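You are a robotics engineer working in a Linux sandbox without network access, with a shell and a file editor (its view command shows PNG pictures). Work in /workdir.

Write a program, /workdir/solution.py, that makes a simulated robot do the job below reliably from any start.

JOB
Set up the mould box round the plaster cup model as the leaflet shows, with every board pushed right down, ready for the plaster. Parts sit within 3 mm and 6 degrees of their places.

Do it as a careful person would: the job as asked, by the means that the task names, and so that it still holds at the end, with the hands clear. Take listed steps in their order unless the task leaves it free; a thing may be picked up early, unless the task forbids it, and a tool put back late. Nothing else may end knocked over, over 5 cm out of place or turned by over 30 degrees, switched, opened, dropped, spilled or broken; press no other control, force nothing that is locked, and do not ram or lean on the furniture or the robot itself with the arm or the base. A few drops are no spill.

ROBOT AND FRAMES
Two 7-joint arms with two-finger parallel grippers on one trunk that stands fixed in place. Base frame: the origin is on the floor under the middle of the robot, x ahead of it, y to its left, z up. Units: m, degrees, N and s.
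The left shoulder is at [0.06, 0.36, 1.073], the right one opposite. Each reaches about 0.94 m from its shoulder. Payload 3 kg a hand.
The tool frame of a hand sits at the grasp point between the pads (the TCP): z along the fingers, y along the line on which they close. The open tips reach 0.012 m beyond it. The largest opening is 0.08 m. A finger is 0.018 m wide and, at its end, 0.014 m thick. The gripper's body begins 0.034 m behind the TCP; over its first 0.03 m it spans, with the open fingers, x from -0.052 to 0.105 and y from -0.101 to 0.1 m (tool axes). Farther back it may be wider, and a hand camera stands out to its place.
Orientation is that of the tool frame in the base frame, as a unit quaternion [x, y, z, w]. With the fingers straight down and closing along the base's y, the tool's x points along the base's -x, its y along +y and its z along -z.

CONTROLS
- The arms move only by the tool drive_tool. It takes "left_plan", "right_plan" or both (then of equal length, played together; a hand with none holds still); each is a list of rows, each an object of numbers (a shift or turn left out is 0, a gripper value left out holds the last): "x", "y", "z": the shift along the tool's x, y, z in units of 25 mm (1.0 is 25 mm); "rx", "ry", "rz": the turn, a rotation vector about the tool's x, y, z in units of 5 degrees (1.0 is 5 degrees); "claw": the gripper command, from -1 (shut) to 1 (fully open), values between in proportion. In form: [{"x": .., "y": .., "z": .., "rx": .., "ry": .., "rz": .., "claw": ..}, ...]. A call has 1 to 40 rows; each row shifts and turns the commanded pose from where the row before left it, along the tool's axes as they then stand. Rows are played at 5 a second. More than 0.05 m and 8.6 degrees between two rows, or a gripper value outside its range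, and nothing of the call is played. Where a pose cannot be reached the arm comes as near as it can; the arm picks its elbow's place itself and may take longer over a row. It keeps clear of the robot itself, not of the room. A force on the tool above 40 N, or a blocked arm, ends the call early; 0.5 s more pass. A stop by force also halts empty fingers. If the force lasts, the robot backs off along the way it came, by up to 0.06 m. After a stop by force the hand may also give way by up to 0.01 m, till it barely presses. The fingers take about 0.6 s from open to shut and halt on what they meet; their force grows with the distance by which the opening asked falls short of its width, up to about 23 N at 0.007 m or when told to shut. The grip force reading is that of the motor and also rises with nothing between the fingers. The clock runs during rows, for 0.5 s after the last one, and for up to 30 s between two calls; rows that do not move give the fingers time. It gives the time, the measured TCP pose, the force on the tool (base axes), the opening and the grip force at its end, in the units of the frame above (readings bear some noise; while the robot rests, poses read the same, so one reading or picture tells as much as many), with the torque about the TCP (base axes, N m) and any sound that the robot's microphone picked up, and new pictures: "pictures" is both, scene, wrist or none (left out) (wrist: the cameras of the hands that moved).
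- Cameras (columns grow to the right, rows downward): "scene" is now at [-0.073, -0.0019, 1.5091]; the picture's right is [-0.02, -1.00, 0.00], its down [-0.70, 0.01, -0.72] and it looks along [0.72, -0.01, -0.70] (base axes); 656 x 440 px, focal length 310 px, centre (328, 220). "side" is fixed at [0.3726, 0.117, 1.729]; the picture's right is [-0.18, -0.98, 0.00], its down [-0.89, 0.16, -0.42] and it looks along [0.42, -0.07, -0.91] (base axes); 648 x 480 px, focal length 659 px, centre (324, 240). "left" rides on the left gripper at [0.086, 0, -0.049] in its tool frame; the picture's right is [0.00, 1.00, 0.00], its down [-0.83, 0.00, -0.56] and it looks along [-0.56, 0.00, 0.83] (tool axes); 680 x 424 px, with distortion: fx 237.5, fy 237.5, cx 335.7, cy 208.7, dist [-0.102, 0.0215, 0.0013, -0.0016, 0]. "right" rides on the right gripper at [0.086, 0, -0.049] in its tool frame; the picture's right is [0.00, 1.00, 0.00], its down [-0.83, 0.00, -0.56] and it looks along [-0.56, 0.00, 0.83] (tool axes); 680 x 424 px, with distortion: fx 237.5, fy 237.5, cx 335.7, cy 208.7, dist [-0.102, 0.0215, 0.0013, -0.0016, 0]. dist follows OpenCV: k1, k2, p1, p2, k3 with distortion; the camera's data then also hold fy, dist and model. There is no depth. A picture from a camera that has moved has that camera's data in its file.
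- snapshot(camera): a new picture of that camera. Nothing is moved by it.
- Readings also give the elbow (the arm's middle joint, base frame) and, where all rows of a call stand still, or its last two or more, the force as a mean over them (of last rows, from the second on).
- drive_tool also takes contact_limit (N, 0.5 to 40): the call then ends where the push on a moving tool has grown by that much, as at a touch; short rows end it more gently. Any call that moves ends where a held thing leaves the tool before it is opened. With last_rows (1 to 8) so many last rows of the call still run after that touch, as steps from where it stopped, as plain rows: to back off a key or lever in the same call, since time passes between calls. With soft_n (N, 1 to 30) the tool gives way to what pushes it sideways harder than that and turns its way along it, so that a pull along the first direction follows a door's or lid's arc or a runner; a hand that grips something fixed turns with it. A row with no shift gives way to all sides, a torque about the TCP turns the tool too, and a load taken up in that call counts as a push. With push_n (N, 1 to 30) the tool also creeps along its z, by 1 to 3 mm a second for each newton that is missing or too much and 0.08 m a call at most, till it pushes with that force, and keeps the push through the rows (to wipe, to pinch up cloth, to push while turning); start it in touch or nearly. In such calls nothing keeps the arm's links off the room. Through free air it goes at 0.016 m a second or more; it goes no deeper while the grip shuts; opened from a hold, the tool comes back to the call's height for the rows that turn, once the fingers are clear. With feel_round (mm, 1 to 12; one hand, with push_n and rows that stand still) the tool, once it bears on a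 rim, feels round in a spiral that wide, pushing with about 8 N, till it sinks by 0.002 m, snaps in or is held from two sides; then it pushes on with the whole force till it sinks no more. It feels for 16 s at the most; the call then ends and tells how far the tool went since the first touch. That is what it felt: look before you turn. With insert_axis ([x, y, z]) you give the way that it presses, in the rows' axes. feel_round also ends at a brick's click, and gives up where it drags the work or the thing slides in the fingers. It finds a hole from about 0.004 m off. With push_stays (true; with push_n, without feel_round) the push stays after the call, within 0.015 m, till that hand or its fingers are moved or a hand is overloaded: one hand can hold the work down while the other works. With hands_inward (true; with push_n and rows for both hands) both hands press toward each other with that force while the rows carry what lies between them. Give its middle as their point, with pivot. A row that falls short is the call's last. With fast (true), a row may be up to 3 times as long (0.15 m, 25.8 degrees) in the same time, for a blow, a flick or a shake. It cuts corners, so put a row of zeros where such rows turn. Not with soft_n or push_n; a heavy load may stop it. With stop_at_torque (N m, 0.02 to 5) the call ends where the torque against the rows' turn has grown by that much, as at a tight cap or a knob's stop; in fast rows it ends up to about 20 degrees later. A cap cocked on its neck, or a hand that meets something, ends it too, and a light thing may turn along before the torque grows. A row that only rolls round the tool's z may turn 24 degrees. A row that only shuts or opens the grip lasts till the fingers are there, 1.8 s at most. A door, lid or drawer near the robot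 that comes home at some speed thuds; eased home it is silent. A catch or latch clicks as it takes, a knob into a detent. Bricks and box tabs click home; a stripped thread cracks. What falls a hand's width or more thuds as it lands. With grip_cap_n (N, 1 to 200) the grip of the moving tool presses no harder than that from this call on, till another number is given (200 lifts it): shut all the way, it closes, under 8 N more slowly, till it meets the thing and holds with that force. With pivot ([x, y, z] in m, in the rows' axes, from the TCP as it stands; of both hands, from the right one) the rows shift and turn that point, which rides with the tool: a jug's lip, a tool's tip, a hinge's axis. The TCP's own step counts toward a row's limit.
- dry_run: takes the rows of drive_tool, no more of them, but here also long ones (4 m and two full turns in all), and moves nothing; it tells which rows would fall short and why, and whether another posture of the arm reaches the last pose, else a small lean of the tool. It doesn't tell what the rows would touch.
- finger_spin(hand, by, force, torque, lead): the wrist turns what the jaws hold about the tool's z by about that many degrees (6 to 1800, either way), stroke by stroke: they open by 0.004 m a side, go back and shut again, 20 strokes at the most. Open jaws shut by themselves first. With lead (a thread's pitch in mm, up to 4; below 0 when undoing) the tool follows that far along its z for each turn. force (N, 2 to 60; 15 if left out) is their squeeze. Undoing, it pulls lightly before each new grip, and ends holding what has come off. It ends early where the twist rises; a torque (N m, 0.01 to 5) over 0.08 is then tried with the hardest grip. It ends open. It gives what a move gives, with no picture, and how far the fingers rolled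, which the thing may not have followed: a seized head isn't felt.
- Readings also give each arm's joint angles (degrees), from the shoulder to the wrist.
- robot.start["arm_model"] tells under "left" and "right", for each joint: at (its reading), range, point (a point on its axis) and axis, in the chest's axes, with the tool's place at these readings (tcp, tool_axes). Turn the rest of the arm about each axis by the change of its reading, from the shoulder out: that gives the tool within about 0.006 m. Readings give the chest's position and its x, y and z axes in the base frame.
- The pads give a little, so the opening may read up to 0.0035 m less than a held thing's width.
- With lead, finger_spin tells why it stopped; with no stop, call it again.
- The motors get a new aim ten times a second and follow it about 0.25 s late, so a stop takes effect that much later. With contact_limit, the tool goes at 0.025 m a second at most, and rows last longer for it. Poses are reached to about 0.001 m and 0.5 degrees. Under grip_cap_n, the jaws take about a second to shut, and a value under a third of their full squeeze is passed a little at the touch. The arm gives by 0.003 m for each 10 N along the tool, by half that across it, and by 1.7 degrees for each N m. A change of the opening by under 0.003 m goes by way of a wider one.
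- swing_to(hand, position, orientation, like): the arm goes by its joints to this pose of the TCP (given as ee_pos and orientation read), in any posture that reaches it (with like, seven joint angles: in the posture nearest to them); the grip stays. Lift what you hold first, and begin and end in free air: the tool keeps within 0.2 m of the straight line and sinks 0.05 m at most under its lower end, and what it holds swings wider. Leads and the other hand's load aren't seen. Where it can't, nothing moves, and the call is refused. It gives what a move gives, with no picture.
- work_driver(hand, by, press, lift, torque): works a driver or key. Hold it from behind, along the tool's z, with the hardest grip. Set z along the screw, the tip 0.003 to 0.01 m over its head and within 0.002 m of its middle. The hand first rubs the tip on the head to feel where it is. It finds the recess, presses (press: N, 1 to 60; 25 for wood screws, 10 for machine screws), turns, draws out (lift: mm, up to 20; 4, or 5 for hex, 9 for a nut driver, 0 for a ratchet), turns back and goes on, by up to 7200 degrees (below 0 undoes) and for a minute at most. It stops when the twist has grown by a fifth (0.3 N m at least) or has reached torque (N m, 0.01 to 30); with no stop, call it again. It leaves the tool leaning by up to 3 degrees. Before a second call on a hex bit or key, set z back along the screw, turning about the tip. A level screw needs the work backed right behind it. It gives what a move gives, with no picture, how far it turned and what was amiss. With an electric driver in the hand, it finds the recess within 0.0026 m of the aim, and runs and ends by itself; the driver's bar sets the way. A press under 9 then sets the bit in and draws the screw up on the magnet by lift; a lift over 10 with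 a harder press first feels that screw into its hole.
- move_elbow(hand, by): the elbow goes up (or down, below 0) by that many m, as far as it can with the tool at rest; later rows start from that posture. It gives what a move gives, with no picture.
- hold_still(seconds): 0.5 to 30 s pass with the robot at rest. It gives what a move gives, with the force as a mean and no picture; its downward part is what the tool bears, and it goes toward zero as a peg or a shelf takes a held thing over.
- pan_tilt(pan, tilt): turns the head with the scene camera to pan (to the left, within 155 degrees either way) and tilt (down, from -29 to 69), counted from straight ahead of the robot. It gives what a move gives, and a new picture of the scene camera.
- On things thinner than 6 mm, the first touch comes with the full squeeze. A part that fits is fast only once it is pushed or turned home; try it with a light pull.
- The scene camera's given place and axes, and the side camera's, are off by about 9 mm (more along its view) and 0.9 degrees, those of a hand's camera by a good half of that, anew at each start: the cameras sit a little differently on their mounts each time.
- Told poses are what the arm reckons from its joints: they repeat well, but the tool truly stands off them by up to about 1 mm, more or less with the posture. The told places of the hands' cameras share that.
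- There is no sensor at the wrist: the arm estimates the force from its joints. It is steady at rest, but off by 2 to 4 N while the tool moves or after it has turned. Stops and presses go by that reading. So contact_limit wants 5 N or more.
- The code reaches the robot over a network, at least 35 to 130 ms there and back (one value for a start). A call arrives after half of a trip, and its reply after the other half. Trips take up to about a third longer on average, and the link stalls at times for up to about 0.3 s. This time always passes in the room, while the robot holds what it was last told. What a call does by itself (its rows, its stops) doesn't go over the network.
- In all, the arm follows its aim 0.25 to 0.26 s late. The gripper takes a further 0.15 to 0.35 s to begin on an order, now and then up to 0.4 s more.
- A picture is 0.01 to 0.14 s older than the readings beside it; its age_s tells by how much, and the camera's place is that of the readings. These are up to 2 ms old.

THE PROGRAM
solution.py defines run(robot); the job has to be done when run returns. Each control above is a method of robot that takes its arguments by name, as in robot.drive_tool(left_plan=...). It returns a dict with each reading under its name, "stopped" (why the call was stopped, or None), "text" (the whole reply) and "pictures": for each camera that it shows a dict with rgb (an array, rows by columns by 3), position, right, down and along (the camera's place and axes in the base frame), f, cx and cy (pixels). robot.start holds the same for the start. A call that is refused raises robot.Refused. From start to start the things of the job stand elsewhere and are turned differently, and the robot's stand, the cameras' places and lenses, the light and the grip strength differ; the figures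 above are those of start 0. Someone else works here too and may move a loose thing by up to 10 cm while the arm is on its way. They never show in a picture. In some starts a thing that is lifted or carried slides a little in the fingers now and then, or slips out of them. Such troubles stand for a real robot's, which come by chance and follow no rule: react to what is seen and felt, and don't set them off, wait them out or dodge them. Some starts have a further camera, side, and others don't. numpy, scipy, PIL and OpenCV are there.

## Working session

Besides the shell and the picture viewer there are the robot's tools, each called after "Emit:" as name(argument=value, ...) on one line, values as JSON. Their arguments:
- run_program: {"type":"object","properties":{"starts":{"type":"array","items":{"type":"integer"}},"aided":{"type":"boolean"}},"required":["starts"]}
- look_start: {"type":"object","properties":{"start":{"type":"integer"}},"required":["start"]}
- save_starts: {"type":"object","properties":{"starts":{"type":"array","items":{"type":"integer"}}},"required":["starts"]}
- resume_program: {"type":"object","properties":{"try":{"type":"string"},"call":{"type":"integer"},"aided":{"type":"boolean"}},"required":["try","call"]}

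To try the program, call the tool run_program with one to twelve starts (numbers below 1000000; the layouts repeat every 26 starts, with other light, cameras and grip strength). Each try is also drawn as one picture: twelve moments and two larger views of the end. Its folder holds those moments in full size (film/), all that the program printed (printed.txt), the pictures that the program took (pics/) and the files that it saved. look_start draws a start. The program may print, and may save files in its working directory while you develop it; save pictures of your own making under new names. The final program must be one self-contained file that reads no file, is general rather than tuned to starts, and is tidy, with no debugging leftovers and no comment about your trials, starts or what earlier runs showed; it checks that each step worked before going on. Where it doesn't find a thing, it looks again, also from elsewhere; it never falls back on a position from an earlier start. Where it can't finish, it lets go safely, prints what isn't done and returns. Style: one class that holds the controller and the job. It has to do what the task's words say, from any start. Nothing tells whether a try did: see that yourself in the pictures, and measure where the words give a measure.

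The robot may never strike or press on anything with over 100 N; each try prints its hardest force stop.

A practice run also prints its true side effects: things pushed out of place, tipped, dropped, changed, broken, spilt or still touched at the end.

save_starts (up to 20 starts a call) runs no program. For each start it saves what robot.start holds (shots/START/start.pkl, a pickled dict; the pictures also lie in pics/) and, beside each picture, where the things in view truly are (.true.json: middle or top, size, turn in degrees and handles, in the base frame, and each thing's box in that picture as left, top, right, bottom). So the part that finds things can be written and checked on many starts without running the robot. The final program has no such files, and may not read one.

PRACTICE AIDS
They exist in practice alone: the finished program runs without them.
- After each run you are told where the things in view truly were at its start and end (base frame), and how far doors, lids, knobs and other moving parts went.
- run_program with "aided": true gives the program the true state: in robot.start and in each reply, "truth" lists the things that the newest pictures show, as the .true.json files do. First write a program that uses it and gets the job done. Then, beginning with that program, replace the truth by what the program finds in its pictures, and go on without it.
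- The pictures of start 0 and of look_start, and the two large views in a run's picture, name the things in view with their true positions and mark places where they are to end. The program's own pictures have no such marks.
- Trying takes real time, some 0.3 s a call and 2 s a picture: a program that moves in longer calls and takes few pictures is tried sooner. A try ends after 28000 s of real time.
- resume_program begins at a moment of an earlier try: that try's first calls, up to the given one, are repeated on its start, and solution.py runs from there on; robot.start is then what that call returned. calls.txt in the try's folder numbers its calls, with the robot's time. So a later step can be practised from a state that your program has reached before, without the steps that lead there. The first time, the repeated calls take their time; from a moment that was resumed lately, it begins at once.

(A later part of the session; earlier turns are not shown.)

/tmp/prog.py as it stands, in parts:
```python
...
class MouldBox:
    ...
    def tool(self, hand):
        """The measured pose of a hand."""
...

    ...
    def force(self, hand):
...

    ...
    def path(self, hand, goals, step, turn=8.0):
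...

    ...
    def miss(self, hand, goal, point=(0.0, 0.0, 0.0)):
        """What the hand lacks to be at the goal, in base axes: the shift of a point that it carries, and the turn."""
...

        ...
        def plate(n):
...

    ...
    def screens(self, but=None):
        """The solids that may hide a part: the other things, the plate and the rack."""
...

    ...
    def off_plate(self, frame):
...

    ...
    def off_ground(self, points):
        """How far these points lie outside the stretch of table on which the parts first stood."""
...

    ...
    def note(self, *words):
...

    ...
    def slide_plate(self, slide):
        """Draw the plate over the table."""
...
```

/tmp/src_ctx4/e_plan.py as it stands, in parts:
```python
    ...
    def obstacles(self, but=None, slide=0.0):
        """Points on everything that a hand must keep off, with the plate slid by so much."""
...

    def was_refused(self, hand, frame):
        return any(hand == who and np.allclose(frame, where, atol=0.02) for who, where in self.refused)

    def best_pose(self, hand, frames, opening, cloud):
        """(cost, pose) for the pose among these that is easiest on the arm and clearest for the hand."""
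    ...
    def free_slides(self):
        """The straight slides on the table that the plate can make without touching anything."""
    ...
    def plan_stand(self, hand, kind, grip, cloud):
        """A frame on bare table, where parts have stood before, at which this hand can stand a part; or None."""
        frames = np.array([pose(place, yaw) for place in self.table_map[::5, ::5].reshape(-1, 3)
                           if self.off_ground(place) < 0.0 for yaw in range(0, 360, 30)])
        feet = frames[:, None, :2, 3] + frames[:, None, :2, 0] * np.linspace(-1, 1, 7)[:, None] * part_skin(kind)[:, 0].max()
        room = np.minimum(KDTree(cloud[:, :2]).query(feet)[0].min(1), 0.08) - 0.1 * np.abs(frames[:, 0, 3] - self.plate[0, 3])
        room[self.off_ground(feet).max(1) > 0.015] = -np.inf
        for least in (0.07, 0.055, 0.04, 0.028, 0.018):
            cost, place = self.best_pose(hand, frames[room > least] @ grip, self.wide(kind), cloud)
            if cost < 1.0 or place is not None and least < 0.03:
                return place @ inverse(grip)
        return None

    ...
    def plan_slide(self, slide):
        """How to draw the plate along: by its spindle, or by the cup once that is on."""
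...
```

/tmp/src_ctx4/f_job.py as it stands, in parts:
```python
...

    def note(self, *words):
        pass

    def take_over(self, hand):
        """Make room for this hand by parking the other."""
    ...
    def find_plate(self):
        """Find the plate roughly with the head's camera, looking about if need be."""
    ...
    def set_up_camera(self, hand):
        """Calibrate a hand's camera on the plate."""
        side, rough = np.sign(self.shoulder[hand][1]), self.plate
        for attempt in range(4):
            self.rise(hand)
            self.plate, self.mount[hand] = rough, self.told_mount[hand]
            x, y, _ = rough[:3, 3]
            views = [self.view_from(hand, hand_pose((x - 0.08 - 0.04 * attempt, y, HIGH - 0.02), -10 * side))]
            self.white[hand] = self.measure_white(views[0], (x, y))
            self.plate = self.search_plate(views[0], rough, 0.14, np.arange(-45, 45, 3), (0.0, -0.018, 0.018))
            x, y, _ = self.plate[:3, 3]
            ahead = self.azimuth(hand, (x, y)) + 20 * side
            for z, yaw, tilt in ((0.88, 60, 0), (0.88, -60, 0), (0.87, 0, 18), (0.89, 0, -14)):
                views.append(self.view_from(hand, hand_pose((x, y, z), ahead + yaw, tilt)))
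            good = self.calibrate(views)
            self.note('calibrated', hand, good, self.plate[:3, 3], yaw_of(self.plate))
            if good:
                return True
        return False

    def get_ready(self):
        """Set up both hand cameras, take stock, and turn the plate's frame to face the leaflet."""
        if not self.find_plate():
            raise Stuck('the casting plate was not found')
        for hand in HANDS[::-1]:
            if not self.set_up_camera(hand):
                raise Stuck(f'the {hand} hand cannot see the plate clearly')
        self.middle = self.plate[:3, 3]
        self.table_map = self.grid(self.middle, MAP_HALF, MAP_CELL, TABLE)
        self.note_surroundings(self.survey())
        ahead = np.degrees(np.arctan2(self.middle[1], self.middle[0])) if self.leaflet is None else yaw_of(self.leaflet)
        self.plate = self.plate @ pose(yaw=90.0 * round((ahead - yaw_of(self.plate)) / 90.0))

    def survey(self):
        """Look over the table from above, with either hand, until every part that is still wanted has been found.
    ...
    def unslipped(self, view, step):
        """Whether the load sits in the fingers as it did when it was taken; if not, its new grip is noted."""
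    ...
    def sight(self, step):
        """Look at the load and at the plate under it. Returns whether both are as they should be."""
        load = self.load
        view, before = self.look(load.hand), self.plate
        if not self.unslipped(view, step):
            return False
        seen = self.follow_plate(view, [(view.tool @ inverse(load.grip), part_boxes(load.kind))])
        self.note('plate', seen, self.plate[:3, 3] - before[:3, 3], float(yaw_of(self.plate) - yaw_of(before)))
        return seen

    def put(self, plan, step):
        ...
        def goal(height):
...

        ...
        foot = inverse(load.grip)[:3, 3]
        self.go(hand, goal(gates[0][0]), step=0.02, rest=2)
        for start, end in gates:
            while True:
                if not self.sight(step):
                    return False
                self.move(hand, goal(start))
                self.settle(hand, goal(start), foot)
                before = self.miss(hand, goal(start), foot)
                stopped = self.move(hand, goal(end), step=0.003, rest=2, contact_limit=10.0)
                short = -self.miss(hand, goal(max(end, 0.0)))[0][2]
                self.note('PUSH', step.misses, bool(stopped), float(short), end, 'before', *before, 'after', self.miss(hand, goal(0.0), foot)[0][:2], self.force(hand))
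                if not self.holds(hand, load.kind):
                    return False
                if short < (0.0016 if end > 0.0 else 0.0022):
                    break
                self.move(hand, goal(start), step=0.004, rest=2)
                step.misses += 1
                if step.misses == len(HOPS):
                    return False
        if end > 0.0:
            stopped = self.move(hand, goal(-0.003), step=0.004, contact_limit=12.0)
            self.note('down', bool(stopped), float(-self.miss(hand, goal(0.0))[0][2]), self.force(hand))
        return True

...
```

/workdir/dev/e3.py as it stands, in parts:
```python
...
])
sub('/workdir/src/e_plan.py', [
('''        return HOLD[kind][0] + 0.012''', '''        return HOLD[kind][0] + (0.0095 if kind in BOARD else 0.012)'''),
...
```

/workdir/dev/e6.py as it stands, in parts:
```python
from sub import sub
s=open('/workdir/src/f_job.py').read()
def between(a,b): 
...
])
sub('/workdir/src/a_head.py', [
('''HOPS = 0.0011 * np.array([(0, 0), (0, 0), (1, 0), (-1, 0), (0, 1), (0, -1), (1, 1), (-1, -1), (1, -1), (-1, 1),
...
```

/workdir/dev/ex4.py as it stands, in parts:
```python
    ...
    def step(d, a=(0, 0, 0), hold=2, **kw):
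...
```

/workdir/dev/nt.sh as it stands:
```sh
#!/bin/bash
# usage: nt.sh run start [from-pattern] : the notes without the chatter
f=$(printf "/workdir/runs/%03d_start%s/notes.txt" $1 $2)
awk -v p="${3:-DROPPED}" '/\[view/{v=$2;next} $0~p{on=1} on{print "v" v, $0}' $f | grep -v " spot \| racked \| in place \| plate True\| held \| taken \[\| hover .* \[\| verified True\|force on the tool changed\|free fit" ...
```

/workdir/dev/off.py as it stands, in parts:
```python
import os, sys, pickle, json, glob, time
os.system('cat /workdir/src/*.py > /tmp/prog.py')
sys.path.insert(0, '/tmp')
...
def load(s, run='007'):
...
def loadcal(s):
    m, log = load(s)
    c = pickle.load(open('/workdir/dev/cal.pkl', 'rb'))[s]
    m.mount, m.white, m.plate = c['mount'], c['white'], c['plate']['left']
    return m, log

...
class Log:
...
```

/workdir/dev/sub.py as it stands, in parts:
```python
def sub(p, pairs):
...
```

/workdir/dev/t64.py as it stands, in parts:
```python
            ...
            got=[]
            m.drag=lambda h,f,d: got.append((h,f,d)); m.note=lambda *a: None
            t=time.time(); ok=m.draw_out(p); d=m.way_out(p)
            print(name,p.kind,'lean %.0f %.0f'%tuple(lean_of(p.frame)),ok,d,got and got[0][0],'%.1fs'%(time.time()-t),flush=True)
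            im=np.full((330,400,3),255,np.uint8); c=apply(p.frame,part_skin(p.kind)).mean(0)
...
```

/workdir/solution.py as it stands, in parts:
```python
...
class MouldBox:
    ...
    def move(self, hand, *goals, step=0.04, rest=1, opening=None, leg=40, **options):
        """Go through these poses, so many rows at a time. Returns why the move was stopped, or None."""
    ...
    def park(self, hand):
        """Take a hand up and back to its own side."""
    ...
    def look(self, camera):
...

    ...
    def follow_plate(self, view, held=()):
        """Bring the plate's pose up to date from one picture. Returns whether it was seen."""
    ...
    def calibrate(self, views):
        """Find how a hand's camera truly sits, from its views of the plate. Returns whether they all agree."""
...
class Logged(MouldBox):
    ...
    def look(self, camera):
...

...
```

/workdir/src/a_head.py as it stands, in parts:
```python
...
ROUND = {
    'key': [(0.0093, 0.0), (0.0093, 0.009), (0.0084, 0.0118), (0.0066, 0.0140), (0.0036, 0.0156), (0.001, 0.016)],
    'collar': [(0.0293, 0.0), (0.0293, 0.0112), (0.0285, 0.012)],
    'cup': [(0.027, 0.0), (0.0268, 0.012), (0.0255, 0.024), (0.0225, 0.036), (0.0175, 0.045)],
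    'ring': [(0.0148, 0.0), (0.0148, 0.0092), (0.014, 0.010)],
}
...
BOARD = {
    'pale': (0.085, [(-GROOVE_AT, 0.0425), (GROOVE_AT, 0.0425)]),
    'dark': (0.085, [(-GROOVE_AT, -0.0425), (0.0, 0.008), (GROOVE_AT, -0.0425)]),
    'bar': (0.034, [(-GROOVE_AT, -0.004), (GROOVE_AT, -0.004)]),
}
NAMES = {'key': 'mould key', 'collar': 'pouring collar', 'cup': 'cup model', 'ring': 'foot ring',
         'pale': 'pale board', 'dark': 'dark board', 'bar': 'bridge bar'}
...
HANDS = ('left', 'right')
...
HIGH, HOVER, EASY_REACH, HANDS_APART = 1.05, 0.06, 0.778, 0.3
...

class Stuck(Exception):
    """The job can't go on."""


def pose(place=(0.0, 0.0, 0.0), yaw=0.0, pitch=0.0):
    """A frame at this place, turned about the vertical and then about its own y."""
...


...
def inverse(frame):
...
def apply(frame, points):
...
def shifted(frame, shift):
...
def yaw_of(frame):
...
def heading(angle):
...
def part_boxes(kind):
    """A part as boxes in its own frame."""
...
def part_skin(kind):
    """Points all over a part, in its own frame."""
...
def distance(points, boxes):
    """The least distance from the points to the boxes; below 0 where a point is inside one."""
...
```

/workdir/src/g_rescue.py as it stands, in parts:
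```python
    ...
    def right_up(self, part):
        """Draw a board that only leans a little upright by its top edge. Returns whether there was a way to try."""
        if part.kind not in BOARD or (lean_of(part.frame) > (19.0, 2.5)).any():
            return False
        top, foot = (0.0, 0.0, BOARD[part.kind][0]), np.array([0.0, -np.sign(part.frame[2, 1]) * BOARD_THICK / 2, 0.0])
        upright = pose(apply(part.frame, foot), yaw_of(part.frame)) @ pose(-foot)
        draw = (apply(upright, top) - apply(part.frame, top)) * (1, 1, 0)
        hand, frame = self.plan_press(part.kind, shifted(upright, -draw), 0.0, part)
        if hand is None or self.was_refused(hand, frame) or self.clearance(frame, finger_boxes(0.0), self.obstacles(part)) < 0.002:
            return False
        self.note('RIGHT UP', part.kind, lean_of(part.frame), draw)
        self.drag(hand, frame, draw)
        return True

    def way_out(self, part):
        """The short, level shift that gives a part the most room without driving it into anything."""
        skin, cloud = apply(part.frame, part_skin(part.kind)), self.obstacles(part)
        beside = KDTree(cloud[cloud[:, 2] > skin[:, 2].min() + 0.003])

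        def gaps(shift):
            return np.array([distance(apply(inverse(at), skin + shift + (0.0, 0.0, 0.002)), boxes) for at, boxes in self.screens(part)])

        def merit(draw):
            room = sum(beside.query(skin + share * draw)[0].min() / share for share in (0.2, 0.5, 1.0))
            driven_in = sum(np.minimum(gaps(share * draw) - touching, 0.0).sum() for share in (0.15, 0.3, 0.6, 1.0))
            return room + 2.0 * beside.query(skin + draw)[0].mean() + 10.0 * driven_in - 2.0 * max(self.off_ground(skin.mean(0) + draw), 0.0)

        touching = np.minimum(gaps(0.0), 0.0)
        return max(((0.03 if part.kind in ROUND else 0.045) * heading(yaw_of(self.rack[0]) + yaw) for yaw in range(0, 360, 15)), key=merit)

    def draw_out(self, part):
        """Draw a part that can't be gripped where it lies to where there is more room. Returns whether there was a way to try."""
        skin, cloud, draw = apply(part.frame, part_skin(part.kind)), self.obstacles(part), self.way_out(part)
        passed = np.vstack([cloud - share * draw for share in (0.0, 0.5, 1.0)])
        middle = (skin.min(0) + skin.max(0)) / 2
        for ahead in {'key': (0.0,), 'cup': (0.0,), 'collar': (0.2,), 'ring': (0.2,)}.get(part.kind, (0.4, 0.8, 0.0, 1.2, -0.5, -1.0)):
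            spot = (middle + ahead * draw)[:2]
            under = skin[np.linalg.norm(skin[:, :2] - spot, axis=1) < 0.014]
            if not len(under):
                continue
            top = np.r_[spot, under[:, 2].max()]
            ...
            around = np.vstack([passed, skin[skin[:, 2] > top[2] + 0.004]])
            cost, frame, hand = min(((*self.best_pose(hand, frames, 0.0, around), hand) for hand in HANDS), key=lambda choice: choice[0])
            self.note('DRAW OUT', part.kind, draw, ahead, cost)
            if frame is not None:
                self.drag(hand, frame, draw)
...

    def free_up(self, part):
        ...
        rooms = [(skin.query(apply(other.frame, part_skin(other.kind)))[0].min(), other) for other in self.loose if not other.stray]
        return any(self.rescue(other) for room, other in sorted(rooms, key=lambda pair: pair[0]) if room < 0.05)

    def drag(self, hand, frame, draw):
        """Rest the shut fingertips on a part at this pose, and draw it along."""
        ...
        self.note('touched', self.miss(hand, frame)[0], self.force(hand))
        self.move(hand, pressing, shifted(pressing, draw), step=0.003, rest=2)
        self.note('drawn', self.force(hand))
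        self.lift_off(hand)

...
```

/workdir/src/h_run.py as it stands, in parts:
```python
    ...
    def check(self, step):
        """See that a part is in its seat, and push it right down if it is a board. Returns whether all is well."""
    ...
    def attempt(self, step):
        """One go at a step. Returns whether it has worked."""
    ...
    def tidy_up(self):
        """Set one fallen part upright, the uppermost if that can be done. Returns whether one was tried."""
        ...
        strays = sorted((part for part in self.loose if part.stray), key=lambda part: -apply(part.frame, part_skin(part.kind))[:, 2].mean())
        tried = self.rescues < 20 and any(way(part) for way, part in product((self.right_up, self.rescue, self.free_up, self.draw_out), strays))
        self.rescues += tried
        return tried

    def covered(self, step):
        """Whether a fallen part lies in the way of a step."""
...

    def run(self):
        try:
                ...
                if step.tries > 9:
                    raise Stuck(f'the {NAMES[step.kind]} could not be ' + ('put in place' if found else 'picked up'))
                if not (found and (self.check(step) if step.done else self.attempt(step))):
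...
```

```bash
cd /workdir && cat > /tmp/ed43.py <<'EOF'
import sys; sys.path.insert(0,'/workdir/dev')
from sub import sub
s=open('/workdir/src/g_rescue.py').read()
a=s.index("    def way_out(self, part):"); b=s.index("    def draw_out(self, part):")
s=s[:a]+'''    def way_out(self, part):
        """The short, level shift that gives a part the most room without driving it into anything; or None."""
        skin, cloud = apply(part.frame, part_skin(part.kind)), self.obstacles(part)
        beside = KDTree(cloud[cloud[:, 2] > skin[:, 2].min() + 0.003])

        def gaps(shift):
            return np.array([distance(apply(inverse(at), skin + shift + (0.0, 0.0, 0.002)), boxes) for at, boxes in self.screens(part)])

        def merit(draw):
            room = sum(beside.query(skin + share * draw)[0].min() / share for share in (0.2, 0.5, 1.0))
            if part.kind in ROUND:
                return room
            driven_in = sum(np.minimum(gaps(share * draw) - touching, 0.0).sum() for share in (0.15, 0.3, 0.6, 1.0))
            astray = max(self.off_ground(skin.mean(0) + draw), 0.0) + self.too_far(skin.mean(0) + draw, EASY_REACH - 0.02)
            return 0.3 * room + 2.0 * beside.query(skin + draw)[0].mean() + 10.0 * driven_in - 3.0 * astray

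        touching = np.minimum(gaps(0.0), 0.0)
        draw = max(((0.03 if part.kind in ROUND else 0.045) * heading(yaw_of(part.frame) + yaw) for yaw in range(0, 360, 15)), key=merit)
        return draw if merit(draw) > merit(0.0 * draw) else None

'''+s[b:]
open('/workdir/src/g_rescue.py','w').write(s)
sub('/workdir/src/g_rescue.py',[
("""self.way_out(part)
        passed""","""self.way_out(part)
        if draw is None:
            return False
        passed"""),
("""                self.drag(hand, frame, draw)
                return True
        return False
""","""                self.drag(hand, frame, draw, **({'push_n': 6.0} if part.kind in BOARD else {}))
                return True
        return False

    def make_way(self, part):
        \"\"\"Slide the plate away from a fallen board that lies beside it. Returns whether there was a way to try.\"\"\"
        skin = apply(part.frame, part_skin(part.kind))
        if part.kind not in BOARD or not self.off_plate(pose(skin.mean(0))):
            return False
        slides = np.vstack([np.zeros(3), self.free_slides()])
        places = self.plate[:3, 3] + slides
        merit = np.minimum(KDTree(skin).query(places)[0], 0.24) - 0.2 * np.linalg.norm(slides, axis=1) - 2.0 * self.too_far(places, EASY_REACH)
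        worth_it = merit.max() > merit[0] + 0.03 and self.plan_slide(slides[merit.argmax()])[1] is not None
        if worth_it:
            self.slide_plate(slides[merit.argmax()])
        return worth_it
"""),
("def drag(self, hand, frame, draw):","def drag(self, hand, frame, draw, **options):"),
("""step=0.003, rest=2)
        self.note('drawn', self.force(hand))
""","""step=0.003, rest=2, **options)
        self.aim[hand] = self.tool(hand)
        self.note('drawn', self.force(hand), self.miss(hand, shifted(pressing, draw))[0])
"""),
("if room < 0.05)","if room < 0.08)")])
sub('/workdir/src/h_run.py',[("""        tried = self.rescues < 20 and any(way(part) for way, part in product((self.right_up, self.rescue, self.free_up, self.draw_out), strays))
""","""        ways = (self.right_up, self.rescue, self.make_way, self.draw_out, self.free_up)
        tried = self.rescues < 30 and any(way(part) for way, part in product(ways, strays))
""")])
sub('/workdir/src/e_plan.py',[("""    def was_refused(self""","""    def too_far(self, places, reach):
        \"\"\"By how much these places are farther than that from the nearer shoulder, counted level.\"\"\"
        return np.maximum(np.min([np.linalg.norm((places - at)[..., :2], axis=-1) for at in self.shoulder.values()], axis=0) - reach, 0.0)

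    def was_refused(self""")])
EOF
python /tmp/ed43.py && cd dev && sed -i "s/m.drag=lambda h,f,d: got.append((h,f,d))/m.drag=lambda h,f,d,**k: got.append((h,f,d)); sl=[]; m.slide_plate=sl.append; m.make_way(p)/; s/d=m.way_out(p)$/d=m.way_out(p); d=np.zeros(3) if d is None else d/; s/,'%.1fs'/,'slide',sl,'%.1fs'/" t64.py && python t64.py && python mkresume.py 22 183 72
```

```text
d0 11/128 v67 dark lean 25 14 False [0. 0. 0.] [] slide [array([0.048, 0.144, 0.   ])] 1.3s
d9 11/132 v64 pale lean 89 86 True [ 0.0409 -0.0189  0.    ] left slide [array([0.09 , 0.174, 0.   ])] 1.5s
d9 11/132 v64 dark lean 51 2 True [-0.0243 -0.0379  0.    ] right slide [array([0.102, 0.198, 0.   ])] 1.4s
d10 11/132 v75 pale lean 89 85 True [ 0.0411 -0.0183  0.    ] left slide [array([0.09 , 0.174, 0.   ])] 1.4s
d10 11/132 v75 dark lean 51 2 True [-0.0243 -0.0379  0.    ] right slide [array([0.102, 0.198, 0.   ])] 1.3s
d11 11/133 v60 dark lean 113 178 True [-0.0356 -0.0275  0.    ] right slide [array([-0.012,  0.12 ,  0.   ])] 1.4s
d12 11/133 v71 dark lean 115 180 True [ 0.0357 -0.0273  0.    ] right slide [] 1.4s
d15 11/135 v91 dark lean 90 90 True [-0.0066 -0.0445  0.    ] right slide [] 1.6s
d17 11/135 v113 bar lean 92 171 True [-0.0005 -0.045   0.    ] right slide [array([0.012, 0.09 , 0.   ])] 0.4s
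13/142 v78 dark lean 91 159 True [-0.0448 -0.0042  0.    ] right slide [array([-0.024,  0.048,  0.   ])] 1.3s
13/143 v97 pale lean 29 0 True [-0.0404 -0.0198  0.    ] right slide [array([-0.006,  0.072,  0.   ])] 1.6s
13/144 v81 pale lean 17 13 True [-0.043  -0.0132  0.    ] right slide [array([-0.096,  0.156,  0.   ])] 1.9s
13/144 v87 bar lean 0 14 True [-0.0414  0.0176  0.    ] left slide [array([-0.024,  0.216,  0.   ])] 0.9s
22/179 v90 dark lean 124 179 True [-0.0441 -0.0092  0.    ] right slide [array([0.   , 0.096, 0.   ])] 1.5s
22/179 v90 dark lean 8 1 True [-0.0404 -0.0198  0.    ] right slide [] 1.6s
22/183 v73 pale lean 83 62 False [0. 0. 0.] [] slide [array([-0.018,  0.186,  0.   ])] 1.7s
22/183 v83 pale lean 86 72 False [0. 0. 0.] [] slide [array([-0.024,  0.18 ,  0.   ])] 1.7s
22/183 v94 pale lean 89 67 False [0. 0. 0.] [] slide [array([0.  , 0.18, 0.  ])] 1.6s
2259 solution.py
call 294
```

Emit:
resume_program(try="022_start183", call=294, aided=true)

```text
start 183: the program ran to its end; ended at 856 s after 293 calls; force stops 0; side effects: none; picture: runs/024_start183/film.png
truly, at the start (base frame, m): casting plate middle [0.79, 0.072, 0.769], turned -101.0 degrees; mould key middle [0.719, 0.254, 0.748], turned -71.0 degrees; mould key middle [0.86, 0.272, 0.748], turned -127.0 degrees; mould key middle [0.727, 0.212, 0.748], turned -98.0 degrees; mould key middle [0.885, 0.213, 0.748], turned -73.0 degrees; pouring collar middle [0.599, 0.184, 0.746], turned -87.0 degrees; plaster cup model middle [0.629, 0.106, 0.766], turned -80.0 degrees; foot ring middle [0.618, -0.041, 0.745], turned -75.0 degrees; pale cottle board middle [0.729, -0.121, 0.788], turned -8.0 degrees; dark cottle board middle [0.723, -0.157, 0.788],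 turned -8.0 degrees; pale cottle board middle [0.718, -0.194, 0.788], turned -8.0 degrees; dark cottle board middle [0.713, -0.23, 0.788], turned -8.0 degrees; bridge bar middle [0.734, -0.084, 0.763], turned -8.0 degrees; board rack middle [0.723, -0.157, 0.751], turned -98.0 degrees; colour pot middle [0.715, 0.392, 0.75], turned -84.0 degrees; colour pot middle [0.805, 0.39, 0.75], turned -84.0 degrees
truly, at the end (base frame, m): casting plate middle [0.639, 0.242, 0.769], turned -107.0 degrees; mould key middle [0.663, 0.197, 0.772], turned -87.0 degrees; mould key middle [0.593, 0.217, 0.772], turned 127.0 degrees; mould key middle [0.685, 0.267, 0.772], turned -116.0 degrees; mould key middle [0.614, 0.288, 0.772], turned -136.0 degrees; pouring collar middle [0.639, 0.242, 0.77], turned -118.0 degrees; plaster cup model middle [0.638, 0.242, 0.802], turned -122.0 degrees; foot ring middle [0.638, 0.242, 0.826], turned -75.0 degrees; pale cottle board middle [0.696, 0.225, 0.801], turned 73.0 degrees; dark cottle board middle [0.656, 0.299, 0.801], turned -17.0 degrees; pale cottle board middle [0.582, 0.26, 0.801], turned -107.0 degrees; dark cottle board middle [0.621, 0.186, 0.801], turned -17.0 degrees; bridge bar middle [0.639, 0.243, 0.849], turned -107.0 degrees; brown mailer right front ear middle [0.616, 0.547, 0.741], turned to -0.0 degrees (shut 90.0, open 0.0); colour pot middle [0.715, 0.392, 0.75], turned -84.0 degrees; brown mailer right inner wall middle [0.697, 0.484, 0.741], turned to 0.0 degrees (shut 90.0, open 0.0)
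truly, parts that move: brown mailer right front ear turns from 90 (shut) to 0 (open) degrees: -0 at the start, -0 to -0 on the way, -0 at the end; brown mailer right inner wall turns from 90 (shut) to 0 (open) degrees: 0 at the start, 0 to 0 on the way, 0 at the end; brown mailer right wall top turns from 90 (shut) to 0 (open) degrees: 0 at the start, 0 to 0 on the way, 0 at the end
```

```bash
cd /workdir/dev && ./nt.sh 24 183 survey | grep -v "elbow\|PUSH\|grasp" | head -40; python mkresume.py 22 179 89
```

```text
v4 11 397.9 survey {} [0.661 0.064 ] [('pale', ([ 0.742, -0.059, 0.763]), ([-0.233 , -0.965, 0.118]))]
v4 13 416.0 RESCUE pale None
v4 13 416.0 slide cup top [-0.024 0.186 0. ] ('left', 0.205)
v5 20 432.4 slid [ 3.2 -10.3 1.6]
v11 38 452.2 stray fits pale [(0.78, 895)]
v11 38 452.2 survey {} [0.638 0.242] [('pale', ([0.735, 0.013, 0.742]), ([ 0.005, -0.999, 0.024]))]
v11 43 472.0 RESCUE pale ('right', 2.944, 0.055, ([-0.059, -0.015, 0.021]), ([ 0.356, -0.236, -0.903]))
v13 49 483.5 inspected 0.878 353 [-0.000 -0.000 0.000 -0.03 -0.004 0.005] 0.002
v13 53 490.1 approached [ 0.000 -0.000 -0.000] [-0.338 0.262 -0.192]
v13 54 491.4 shut 0.040 [ 1. -0.2 1.9]
v13 55 494.8 lifted 0.040 [-1.1 -1. -1.8]
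v13 57 494.8 onward (True, ([0.813, 0.049, 0.891]))
v14 61 503.1 hangs 0.040 0.871 0.094
v14 63 503.1 onward (True, ([0.807, 0.062, 0.921]))
v15 65 510.0 hangs 0.040 0.897 0.000
v17 69 520.5 offered 0.876 320 [ 0.000 0.000 0.000 -0.005 0.002 0.002]
v17 71 524.4 at the board [-0.001 -0.002 0.000] [-0.256 -0.562 -0.214]
v17 72 525.7 handed over True 0.008 [ 0.1 -0.7 0.2]
v17 78 538.0 onward (False, ([0.710, 0.052, 0.79 ]))
v18 82 545.9 hangs 0.008 0.927 0.003
v18 86 557.1 set down [-0.001 -0.000 0.000]
v23 100 573.2 survey {} [0.639 0.242] []
v23 100 573.2 still seated key 5 [-0.000 0.000 0.000] 0.978
v23 100 573.2 still seated key 5 [-0.000 -0.000 0.000] 1.000
v23 100 573.2 still seated key 5 [ 0.000 0.000 -0.000] 1.000
v23 100 573.2 still seated key 5 [ 0.000 -0.001 0.000] 1.000
v23 100 573.2 still seated ring 5 [-0.000 0. -0.001] 0.985
v23 100 573.2 STEP pale ('left', 0.100, ([-0. , 0. , 0.074]), 7.016e-15)
v30 128 621.3 pressed pale 0.000 0.000 [ 0.5 -0.3 27.7]
v31 132 624.6 STEP pale ('left', 3.607, ([-0.036, 0. , 0.076]), 18.000)
v37 161 665.2 pressed pale 0.000 0.001 [-1.2 0.3 -0.9]
v38 164 667.5 STEP dark ('left', 0.989, ([-0.009, 0. , 0.076]), 18.000)
v45 193 712.1 down True 0.003 [-2.4 1.6 -2.1]
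v46 199 721.1 pressed dark 0.000 0.000 [-2.3 1. 1.7]
v47 202 723.4 STEP dark ('right', 0.543, ([-0.009, 0. , 0.074]), 7.016e-15)
v56 243 778.9 down False -0.000 [0.4 0.9 3.6]
v57 251 793.2 pressed dark 0.000 0.000 [-6. -5.1 22.8]
v58 255 796.4 STEP bar ('left', 0.708, ([-0.000, 0. , 0.032]), 9.999)
v64 287 848.1 pressed bar 0.000 0.000 [ 0.1 -1.1 4.5]
2259 solution.py
call 380
```

Emit:
resume_program(try="022_start179", call=380, aided=true)

```text
start 179: the program ran to its end; ended at 2286 s after 900 calls; force stops 1, the hardest at 40 N; side effects: none; picture: runs/025_start179/film.png
truly, at the start (base frame, m): casting plate middle [0.814, 0.094, 0.769], turned -95.0 degrees; mould key middle [0.771, 0.279, 0.748], turned -99.0 degrees; mould key middle [0.849, 0.279, 0.748], turned -92.0 degrees; mould key middle [0.826, 0.227, 0.748], turned -94.0 degrees; mould key middle [0.885, 0.242, 0.748], turned -94.0 degrees; pouring collar middle [0.657, 0.232, 0.746], turned -56.0 degrees; plaster cup model middle [0.623, 0.104, 0.766], turned -51.0 degrees; foot ring middle [0.607, 0.029, 0.745], turned -93.0 degrees; pale cottle board middle [0.791, -0.099, 0.788], turned 10.0 degrees; dark cottle board middle [0.797, -0.135, 0.788], turned 10.0 degrees; pale cottle board middle [0.804, -0.172, 0.788], turned 10.0 degrees; dark cottle board middle [0.811, -0.208, 0.788], turned 10.0 degrees; bridge bar middle [0.784, -0.063, 0.763], turned 10.0 degrees; colour pot middle [0.715, 0.392, 0.75], turned -84.0 degrees; colour pot middle [0.805, 0.39, 0.75], turned -84.0 degrees; brown mailer right inner wall middle [0.697, 0.484, 0.741], turned to 0.0 degrees (shut 90.0, open 0.0)
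truly, at the end (base frame, m): casting plate middle [0.669, 0.165, 0.769], turned -113.0 degrees; mould key middle [0.688, 0.116, 0.772], turned -133.0 degrees; mould key middle [0.62, 0.145, 0.772], turned -174.0 degrees; mould key middle [0.717, 0.185, 0.772], turned -147.0 degrees; mould key middle [0.649, 0.214, 0.772], turned -163.0 degrees; pouring collar middle [0.669, 0.165, 0.77], turned -92.0 degrees; plaster cup model middle [0.669, 0.165, 0.802], turned -99.0 degrees; foot ring middle [0.668, 0.165, 0.826], turned -81.0 degrees; pale cottle board middle [0.724, 0.142, 0.801], turned 67.0 degrees; dark cottle board middle [0.646, 0.11, 0.801], turned 157.0 degrees; pale cottle board middle [0.614, 0.188, 0.801], turned 67.0 degrees; dark cottle board middle [0.692, 0.22, 0.801], turned 157.0 degrees; bridge bar middle [0.669, 0.165, 0.849], turned 67.0 degrees; brown mailer right front ear middle [0.615, 0.547, 0.741], turned to -0.0 degrees (shut 90.0, open 0.0); colour pot middle [0.715, 0.392, 0.75], turned -84.0 degrees; brown mailer right inner wall middle [0.697, 0.484, 0.741], turned to 0.0 degrees (shut 90.0, open 0.0)
truly, parts that move: brown mailer right inner wall turns from 90 (shut) to 0 (open) degrees: 0 at the start, 0 to 0 on the way, 0 at the end; brown mailer right front ear turns from 90 (shut) to 0 (open) degrees: -0 at the start, -0 to -0 on the way, -0 at the end
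```

```bash
cd /workdir/dev && ./nt.sh 25 179 survey | grep -v "elbow\|PUSH\|grasp\|stray fits\|inf$\|still seated\|touched\|None$" | cut -c1-230 | head -120
```

```text
v4 11 504.4 survey {'dark': 2} [0.662 0.060] []
v9 26 536.9 survey {} [0.663 0.060] [('dark', ([ 0.795, -0.137, 0.811]), ([-0.008, 0.826, -0.562])), ('dark', ([ 0.799, -0.133, 0.743]), ([0.019, 0.166, 0.985]))]
v9 26 536.9 RIGHT UP dark [9.582 1.111] [-0.001 0.014 0. ]
v9 33 582.2 drawn [ 0.2 -1.2 2.4] [ 0.000 0.000 -0.001]
v14 47 596.5 survey {} [0.662 0.060] [('dark', ([ 0.795, -0.138 , 0.810]), ([ 0.013, -0.829, -0.558])), ('dark', ([ 0.800, -0.133, 0.743]), ([-0.022, -0.162, 0.986]))]
v14 50 626.0 slide cup top [0. 0.096 0. ] ('left', 0.667)
v15 58 642.8 slid [ -0.2 -10.9 5.8]
v21 76 661.9 survey {} [0.665 0.147] [('dark', ([ 0.794, -0.135, 0.814]), ([-0.000, -0.813, -0.581]))]
v21 78 683.4 DRAW OUT dark [-0.036 0.025 0. ] 0.400 0.015
v21 84 699.0 drawn [ 2.6 -3. 6.3] [-0.002 0.001 0.007]
v26 100 717.0 survey {} [0.664 0.148 ] [('dark', ([ 0.782, -0.127, 0.811]), ([ 0.009, -0.843, -0.537])), ('dark', ([ 0.787, -0.123, 0.745]), ([0.014, 0.138, 0.990]))]
v26 103 743.5 DRAW OUT dark [-0.044 -0.009 0. ] 0.400 0.015
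v26 110 760.6 drawn [4.2 1.5 6.7] [-0.000 0.000 0.001 ]
v31 126 778.7 survey {} [0.664 0.147] [('dark', ([ 0.761, -0.133, 0.812]), ([-0.005 , 0.824, -0.565]))]
v31 129 799.0 DRAW OUT dark [-0.043 -0.012 0. ] 0.400 0.000
v31 134 813.5 drawn [2.9 0.6 4.4] [ 0.000 -0.000 0.002 ]
v36 150 831.1 survey {} [0.665 0.147] [('dark', ([ 0.747, -0.138, 0.811]), ([ 0.004, -0.838, -0.545 ]))]
v36 153 849.0 DRAW OUT dark [-0.042 -0.015 0. ] 0.400 0.039
v36 159 866.2 drawn [1.2 0. 5.7] [ 0.000 -0.000 0.002]
v41 175 884.5 survey {} [0.664 0.147] [('dark', ([ 0.729, -0.141, 0.813]), ([ 0.004, -0.810, -0.585]))]
v41 178 902.5 DRAW OUT dark [0.039 0.021 0. ] 0.400 0.000
v41 185 919.6 drawn [-3. -2.3 5.1] [0.000 0.001 0.001]
v46 201 938.7 survey {} [0.665 0.148] [('dark', ([ 0.757, -0.128, 0.812]), ([ 0.000, -0.816, -0.577]))]
v46 203 960.6 DRAW OUT dark [-0.041 -0.017 0. ] 0.400 0.002
v46 208 975.2 drawn [1.7 2.8 5.5] [-0.000 -0.000 0.001]
v51 224 992.8 survey {} [0.664 0.148 ] [('dark', ([ 0.733, -0.138, 0.812]), ([ 0.001, -0.823, -0.567]))]
v51 226 1009.7 DRAW OUT dark [-0.039 -0.021 0. ] 0.400 0.006
v51 233 1027.2 drawn [3.3 0.5 5.3] [-0.000 -0.000 0.002]
v56 251 1047.4 survey {'dark': 1} [0.665 0.148] []
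v61 266 1078.6 survey {'dark': 1} [0.664 0.147] []
v66 279 1113.6 survey {} [0.665 0.148] [('dark', ([ 0.718, -0.150, 0.812]), ([-0.013, 0.816, -0.576]))]
v66 283 1150.8 DRAW OUT dark [0.036 0.025 0. ] 0.400 0.073
v66 290 1168.0 drawn [-4. -0.5 6. ] [0.000 0.000 0.001]
v71 305 1186.3 survey {} [0.665 0.148] [('dark', ([ 0.738, -0.140, 0.811]), ([ 0.003, -0.829, -0.558]))]
v71 309 1204.7 DRAW OUT dark [-0.038 -0.023 0. ] 0.400 0.039
v71 316 1222.0 drawn [4.1 1.9 5.1] [-0.002 -0.000 0.000]
v76 332 1240.5 survey {} [0.665 0.147] [('dark', ([ 0.720, -0.154, 0.811]), ([ 0.002, -0.828, -0.559]))]
v76 335 1258.6 DRAW OUT dark [0.036 0.026 0. ] 0.400 0.210
v76 340 1273.1 drawn [-3.9 -1.1 6.5] [0.000 0.000 0.001]
v81 355 1289.7 survey {} [0.664 0.147] [('dark', ([ 0.738, -0.141 , 0.811]), ([-0.001, 0.824, -0.565]))]
v81 357 1306.6 DRAW OUT dark [-0.038 -0.023 0. ] 0.400 0.209
v81 362 1321.4 drawn [3.1 2.7 5.2] [-0.002 -0.000 0.000]
v86 378 1338.9 survey {'dark': 1} [0.664 0.147] []
v91 394 1369.7 survey {} [0.665 0.148 ] [('dark', ([ 0.721, -0.154 , 0.811]), ([-0.008, 0.825, -0.564]))]
v91 397 1401.7 slide cup top [ 0. -0.06 0. ] ('left', 0.461)
v92 406 1419.3 slid [-0.8 4.8 1.8]
v93 412 1428.8 DRAW OUT dark [0.036 0.026 0. ] 0.400 0.000
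v93 418 1443.8 drawn [-1.3 -1.5 4.3] [ 0.001 0.001 -0.005]
v98 434 1460.8 survey {} [0.664 0.091] [('dark', ([ 0.725, -0.150, 0.812]), ([ 0.010, -0.810, -0.585])), ('dark', ([ 0.741, -0.142, 0.757]), ([-0.242, 0.136, 0.960]))]
v98 445 1484.5 RESCUE dark ('right', 1.142, 0.022, ([-0.065 , 0. , 0.078]), ([ 0.062, 0.222, -0.972]))
v100 450 1494.8 inspected 0.874 328 [ 0.000 0.002 0.001 0.015 0.011 -0.016] 0.005
v100 453 1500.3 approached [ 0.000 -0.000 -0.000] [-0.001 0.261 -0.134]
v100 454 1501.5 shut 0.009 [ 0.1 -1. 0. ]
v100 455 1505.0 lifted 0.009 [-0.1 0.1 -2.5]
v100 455 1505.0 onward (False, ([ 0.873, -0.005, 0.79 ]))
v101 458 1508.9 hangs 0.009 0.918 0.014
v101 458 1508.9 onward (False, ([ 0.873, -0.005, 0.79 ]))
v102 460 1514.7 hangs 0.009 1.000 0.005
v102 463 1524.9 set down [ 0.000 -0.000 0.000]
v107 478 1542.4 survey {} [0.665 0.091] [('dark', ([ 0.737, -0.165, 0.764]), ([0.001, 0.999, 0.014]))]
v107 480 1561.2 slide cup top [0. 0.084 0. ] ('left', 0.656)
v108 487 1576.2 slid [ 1.5 -10.7 3.8]
v114 504 1594.1 survey {} [0.667 0.167] [('dark', ([ 0.737, -0.164, 0.765 ]), ([-0.002 , -1. , 0.004]))]
v114 507 1614.8 DRAW OUT dark [ 0.022 -0.038 0. ] 0.400 0.000
v114 512 1629.1 drawn [-3. 3.1 7.7] [ 0.001 -0.001 -0.001]
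v119 529 1647.8 survey {} [0.667 0.167] [('dark', ([ 0.758, -0.203, 0.764]), ([-0.002, -0.999, 0.010]))]
v119 537 1669.9 RESCUE dark ('right', 3.185, 0.055, ([-0.059, -0.015, 0.063]), ([ 0.331, 0.259, -0.907]))
v121 542 1678.5 inspected 0.956 444 [ 0.000 -0.000 0.000 -0.012 0.000 -0.003] 0.001
v121 544 1683.0 approached [-0.000 0.001 -0.000] [ 0.177 -0.101 0.164]
v121 545 1684.9 shut 0.041 [-1.5 -0.3 0.5]
v121 546 1688.3 lifted 0.041 [ 1.9 1. -2.1]
v121 548 1688.3 onward (True, ([0.829, 0.054 , 0.887]))
v122 551 1693.9 hangs 0.041 0.910 0.002
v124 557 1707.7 offered 0.815 261 [-0.000 0.000 -0.000 0.003 -0.001 0.005]
v124 559 1711.8 at the board [ 0.001 -0.000 -0.000] [-0.086 -0.024 0.123]
v124 560 1713.0 handed over True 0.008 [ 0. -0.1 1.6]
v124 564 1720.2 onward (False, ([0.673, 0.014, 0.79 ]))
v125 569 1730.0 hangs 0.008 0.846 0.008
v125 575 1743.5 set down [ 0. -0.000 -0.006 ]
v130 589 1760.0 survey {} [0.667 0.167 ] []
v130 589 1760.0 slide cup top [ 0. -0.024 0. ] ('left', 0.446)
v131 596 1784.6 slid [ 0.2 10.6 2.7]
v132 600 1789.0 STEP dark ('left', 0.435, ([-0.018, 0. , 0.074]), 7.016e-15)
v138 624 1821.2 down True 0.004 [-0.8 0.7 0.3]
v139 630 1829.6 ! drive_tool stopped in row 8 (left hand): the force on the tool passed its limit at 40 N (th [0.691 0.204 0.856] [33.4, 35.6, -21.4, 103.6, 18.1, 44.3, -19.7]
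v139 630 1829.6 pressed dark 0.000 0.000 [-0.7 0.7 -0.5]
v140 636 1837.2 RESCUE dark ('right', 1.436, 0.022, ([-0.065 , 0. , 0.078]), ([ 0.200, 0.372, -0.906]))
v142 642 1848.4 inspected 0.797 287 [-0.001 0.002 -0.000 0.001 0.001 -0.013 ] 0.003
v142 645 1854.1 approached [ 0.000 0.000 -0.000] [ 0.132 -0.107 -0.223]
v142 646 1855.1 shut 0.009 [ 0.6 -0.7 0.1]
v142 647 1858.4 lifted 0.009 [ 0. -0.3 -1.9]
v142 647 1858.4 onward (False, ([0.853, 0.054, 0.79 ]))
v143 649 1860.7 hangs 0.009 0.907 0.017
v143 649 1860.7 onward (False, ([0.873, 0.014, 0.79 ]))
v144 651 1867.1 hangs 0.009 1.000 0.006
v144 655 1878.7 set down [ 0.000 -0.000 0.000]
v149 670 1896.2 survey {} [0.668 0.148] []
v149 673 1909.1 RESCUE dark ('right', 1.540, 0.022, ([-0.048 , 0. , 0.078]), ([ 0.202, 0.370, -0.906]))
v151 679 1919.0 inspected 0.954 338 [ 0.001 0.000 -0.000 0. -0.001 -0.004] 0.001
v151 681 1923.7 approached [-0.000 0. -0.000] [-0.238 -0.125 -0.185]
v151 682 1924.8 shut 0.009 [ 0.1 0. -0.5]
v151 683 1928.2 lifted 0.008 [ 0.7 0.4 -1.4]
v151 683 1928.2 onward (False, ([0.853, 0.054, 0.79 ]))
v152 685 1930.5 hangs 0.008 0.849 0.019
v152 685 1930.5 onward (False, ([0.853, 0.054, 0.79 ]))
v153 687 1936.7 hangs 0.009 0.971 0.006
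v153 690 1946.8 set down [0.000 0.000 0.000]
v158 705 1964.7 survey {} [0.667 0.148] []
v158 709 1977.8 RESCUE dark ('right', 1.233, 0.022, ([-0.048 , 0. , 0.078]), ([ 0.203, 0.370, -0.906]))
v160 715 1988.2 inspected 0.957 402 [ 0.000 0.000 -0.000 -0. -0.000 -0.004] 0.001
v160 717 1992.7 approached [-0.000 0. 0.000] [ 0.184 -0.227 -0.222]
v160 718 1993.8 shut 0.009 [-0.2 0.7 -0.2]
v160 719 1997.2 lifted 0.009 [ 0.5 -0.5 -1.4]
v160 719 1997.2 onward (False, ([0.853, 0.014, 0.79 ]))
v161 721 1999.2 hangs 0.009 0.906 0.003
v161 725 2010.4 set down [-0.001 0.000 -0.000]
v166 741 2028.5 survey {} [0.667 0.148] []
v166 744 2040.7 RESCUE dark ('right', 1.336, 0.022, ([-0.065 , 0. , 0.078]), ([ 0.207, 0.368, -0.906]))
v168 751 2051.7 inspected 0.947 340 [ 0.000 -0.000 -0.000 -0.001 -0. -0.005] 0.001
v168 754 2057.4 approached [ 0.000 0. -0.000] [ 0.206 0.201 -0.237]
```

```bash
cd /workdir && cat > /tmp/ed44.py <<'EOF'
import sys; sys.path.insert(0,'/workdir/dev')
from sub import sub
sub('/workdir/src/e_plan.py',[("""        room[self.off_ground(feet).max(1) > 0.015] = -np.inf
""","""        room -= 0.5 * self.too_far(frames[:, :3, 3], EASY_REACH + 0.02)
        room[self.off_ground(feet).max(1) > 0.015] = -np.inf
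""")])
sub('/workdir/src/a_head.py',[('''class Stuck(Exception):
    """The job can't go on."""


''','')])
sub('/workdir/src/f_job.py',[('''face the leaflet."""
        if not self.find_plate():
            raise Stuck('the casting plate was not found')''','''face the leaflet. Returns what is amiss, or None."""
        if not self.find_plate():
            return 'the casting plate was not found\''''),
("raise Stuck(f'the {hand} hand cannot see the plate clearly')","return f'the {hand} hand cannot see the plate clearly'"),
("""round((ahead - yaw_of(self.plate)) / 90.0))
""","""round((ahead - yaw_of(self.plate)) / 90.0))
        return None
"""),
("""            good = self.calibrate(views)
            self.note('calibrated', hand, good, self.plate[:3, 3], yaw_of(self.plate))
            if good:
""","""            if self.calibrate(views):
                self.note('calibrated', hand, self.plate[:3, 3], yaw_of(self.plate))
"""),
("""        view, before = self.look(load.hand), self.plate
        if not self.unslipped(view, step):
            return False
        seen = self.follow_plate(view, [(view.tool @ inverse(load.grip), part_boxes(load.kind))])
        self.note('plate', seen, self.plate[:3, 3] - before[:3, 3], float(yaw_of(self.plate) - yaw_of(before)))
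        return seen
""","""        view = self.look(load.hand)
        return self.unslipped(view, step) and self.follow_plate(view, [(view.tool @ inverse(load.grip), part_boxes(load.kind))])
"""),
("""                before = self.miss(hand, goal(start), foot)
                stopped = self.move(hand, goal(end), step=0.003, rest=2, contact_limit=10.0)
""","""                self.move(hand, goal(end), step=0.003, rest=2, contact_limit=10.0)
"""),
("self.note('PUSH', step.misses, bool(stopped), float(short), end, 'before', *before, 'after',","self.note('PUSH', step.misses, float(short), end, 'after',"),
("""            stopped = self.move(hand, goal(-0.003), step=0.004, contact_limit=12.0)
            self.note('down', bool(stopped), float(""","""            self.move(hand, goal(-0.003), step=0.004, contact_limit=12.0)
            self.note('down', float("""),
])
s=open('/workdir/src/h_run.py').read()
s=s[:s.index("    def run(self):")]+'''    def build(self):
        """Work through the leaflet's steps. Returns what has stopped the work, or None."""
        while step := next((step for step in self.steps if not step.checked), None):
            if self.tidy_up():
                self.survey()
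                continue
            at_hand = any(part.kind == step.kind and not part.stray for part in self.loose)
            found = step.done or at_hand and not self.covered(step)
            step.tries += 1 if found else 3
            if step.tries > 9:
                return f'the {NAMES[step.kind]} could not be ' + ('put in place' if at_hand or step.done else 'picked up')
            if not (found and (self.check(step) if step.done else self.attempt(step))):
                self.survey()
        return None

    def run(self):
        trouble = self.get_ready() or self.build()
        for hand in HANDS:
            self.park(hand)
        if trouble:
            print(f'Not finished: {trouble}. Not in place:', ', '.join(NAMES[step.kind] for step in self.steps if not step.checked))
'''
open('/workdir/src/h_run.py','w').write(s)
sub('/workdir/src/g_rescue.py',[("""            cost, frame, hand = min(((*self.best_pose(hand, frames, 0.0, around), hand) for hand in HANDS), key=lambda choice: choice[0])
            self.note('DRAW OUT', part.kind, draw, ahead, cost)
""","""            _, frame, hand = min(((*self.best_pose(hand, frames, 0.0, around), hand) for hand in HANDS), key=lambda choice: choice[0])
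            self.note('DRAW OUT', part.kind, draw, ahead, frame is not None)
""")])
EOF
python /tmp/ed44.py; grep -l Stuck dev/*.py src/*.py; sed -i "s/raise Stuck(/raise RuntimeError(/" dev/*.py
cat > dev/strip.py <<'EOF'
# builds the final solution.py: src without the notes
import glob, re, ast, py_compile
s = ''.join(open(f).read() for f in sorted(glob.glob('/workdir/src/*.py'))) + open('/workdir/dev/final_tail.py').read()
s = s.replace("    def note(self, *words):\n        pass\n\n", "")
s = re.sub(r"(?m)^ +self\.note\(.*\)\n", "", s)
assert 'self.note(' not in s
open('/workdir/solution.py', 'w').write(s)
tree = ast.parse(s)
for f in ast.walk(tree):
    if isinstance(f, ast.FunctionDef):
        names = [n for n in ast.walk(f) if isinstance(n, ast.Name)]
        unused = {n.id for n in names if isinstance(n.ctx, ast.Store)} | {a.arg for a in f.args.args}
        unused -= {n.id for n in names if isinstance(n.ctx, ast.Load)} | {'_'}
        if unused: print('unused in', f.name, unused)
        if len(re.findall(r'\b' + f.name + r'\b', s)) < 2: print('never called', f.name)
for n in set(re.findall(r'\b[A-Z][A-Z_]{2,}\b', s)):
    if len(re.findall(r'\b' + n + r'\b', s)) < 2: print('once', n)
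lines = s.split('\n'); print(len(lines), 'lines; over 130:', [(i + 1, len(l)) for i, l in enumerate(lines) if len(l) > 130])
EOF
python dev/strip.py; cd dev; python - <<'EOF'
from off import *
L=Log(25,179)
for i in (4,26,41,98,130,len(L.log)-1):
    t=L.log[i]['truth']; t=t['things'] if isinstance(t,dict) else t
    print(i,[(x['centre'],x.get('yaw')) for x in t or [] if 'rack' in x['name']])
EOF
```

```text
dev/drop_add.py
dev/drop_tail.py
dev/e6.py
dev/mkresume.py
dev/round_add.py
dev/round_tail.py
never called __init__
once TM_CCORR
once INTER_NEAREST
once MORPH_OPEN
once TERM_CRITERIA_COUNT
once RETR_LIST
once CHAIN_APPROX_NONE
2148 lines; over 130: [(224, 137), (305, 134), (448, 141), (490, 131), (588, 131), (1067, 153), (1068, 143), (1083, 142), (1125, 137), (1131, 131), (1145, 134), (1172, 139), (1212, 138), (1318, 138), (1345, 146), (1468, 136), (1508, 134), (1577, 131), (1883, 131), (1894, 136), (1905, 137), (1915, 135), (1923, 134), (1936, 143), (1945, 132), (1971, 131), (2111, 140), (2143, 132)]
4 [([0.797, -0.135, 0.751], -80.0)]
26 [([0.786, -0.125, 0.751], -79.0)]
41 [([0.737, -0.136, 0.751], -61.0)]
98 [([0.736, -0.141, 0.751], -52.0)]
130 [([0.737, -0.141, 0.751], -52.0)]
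199 [([0.737, -0.142, 0.751], -52.0)]
```

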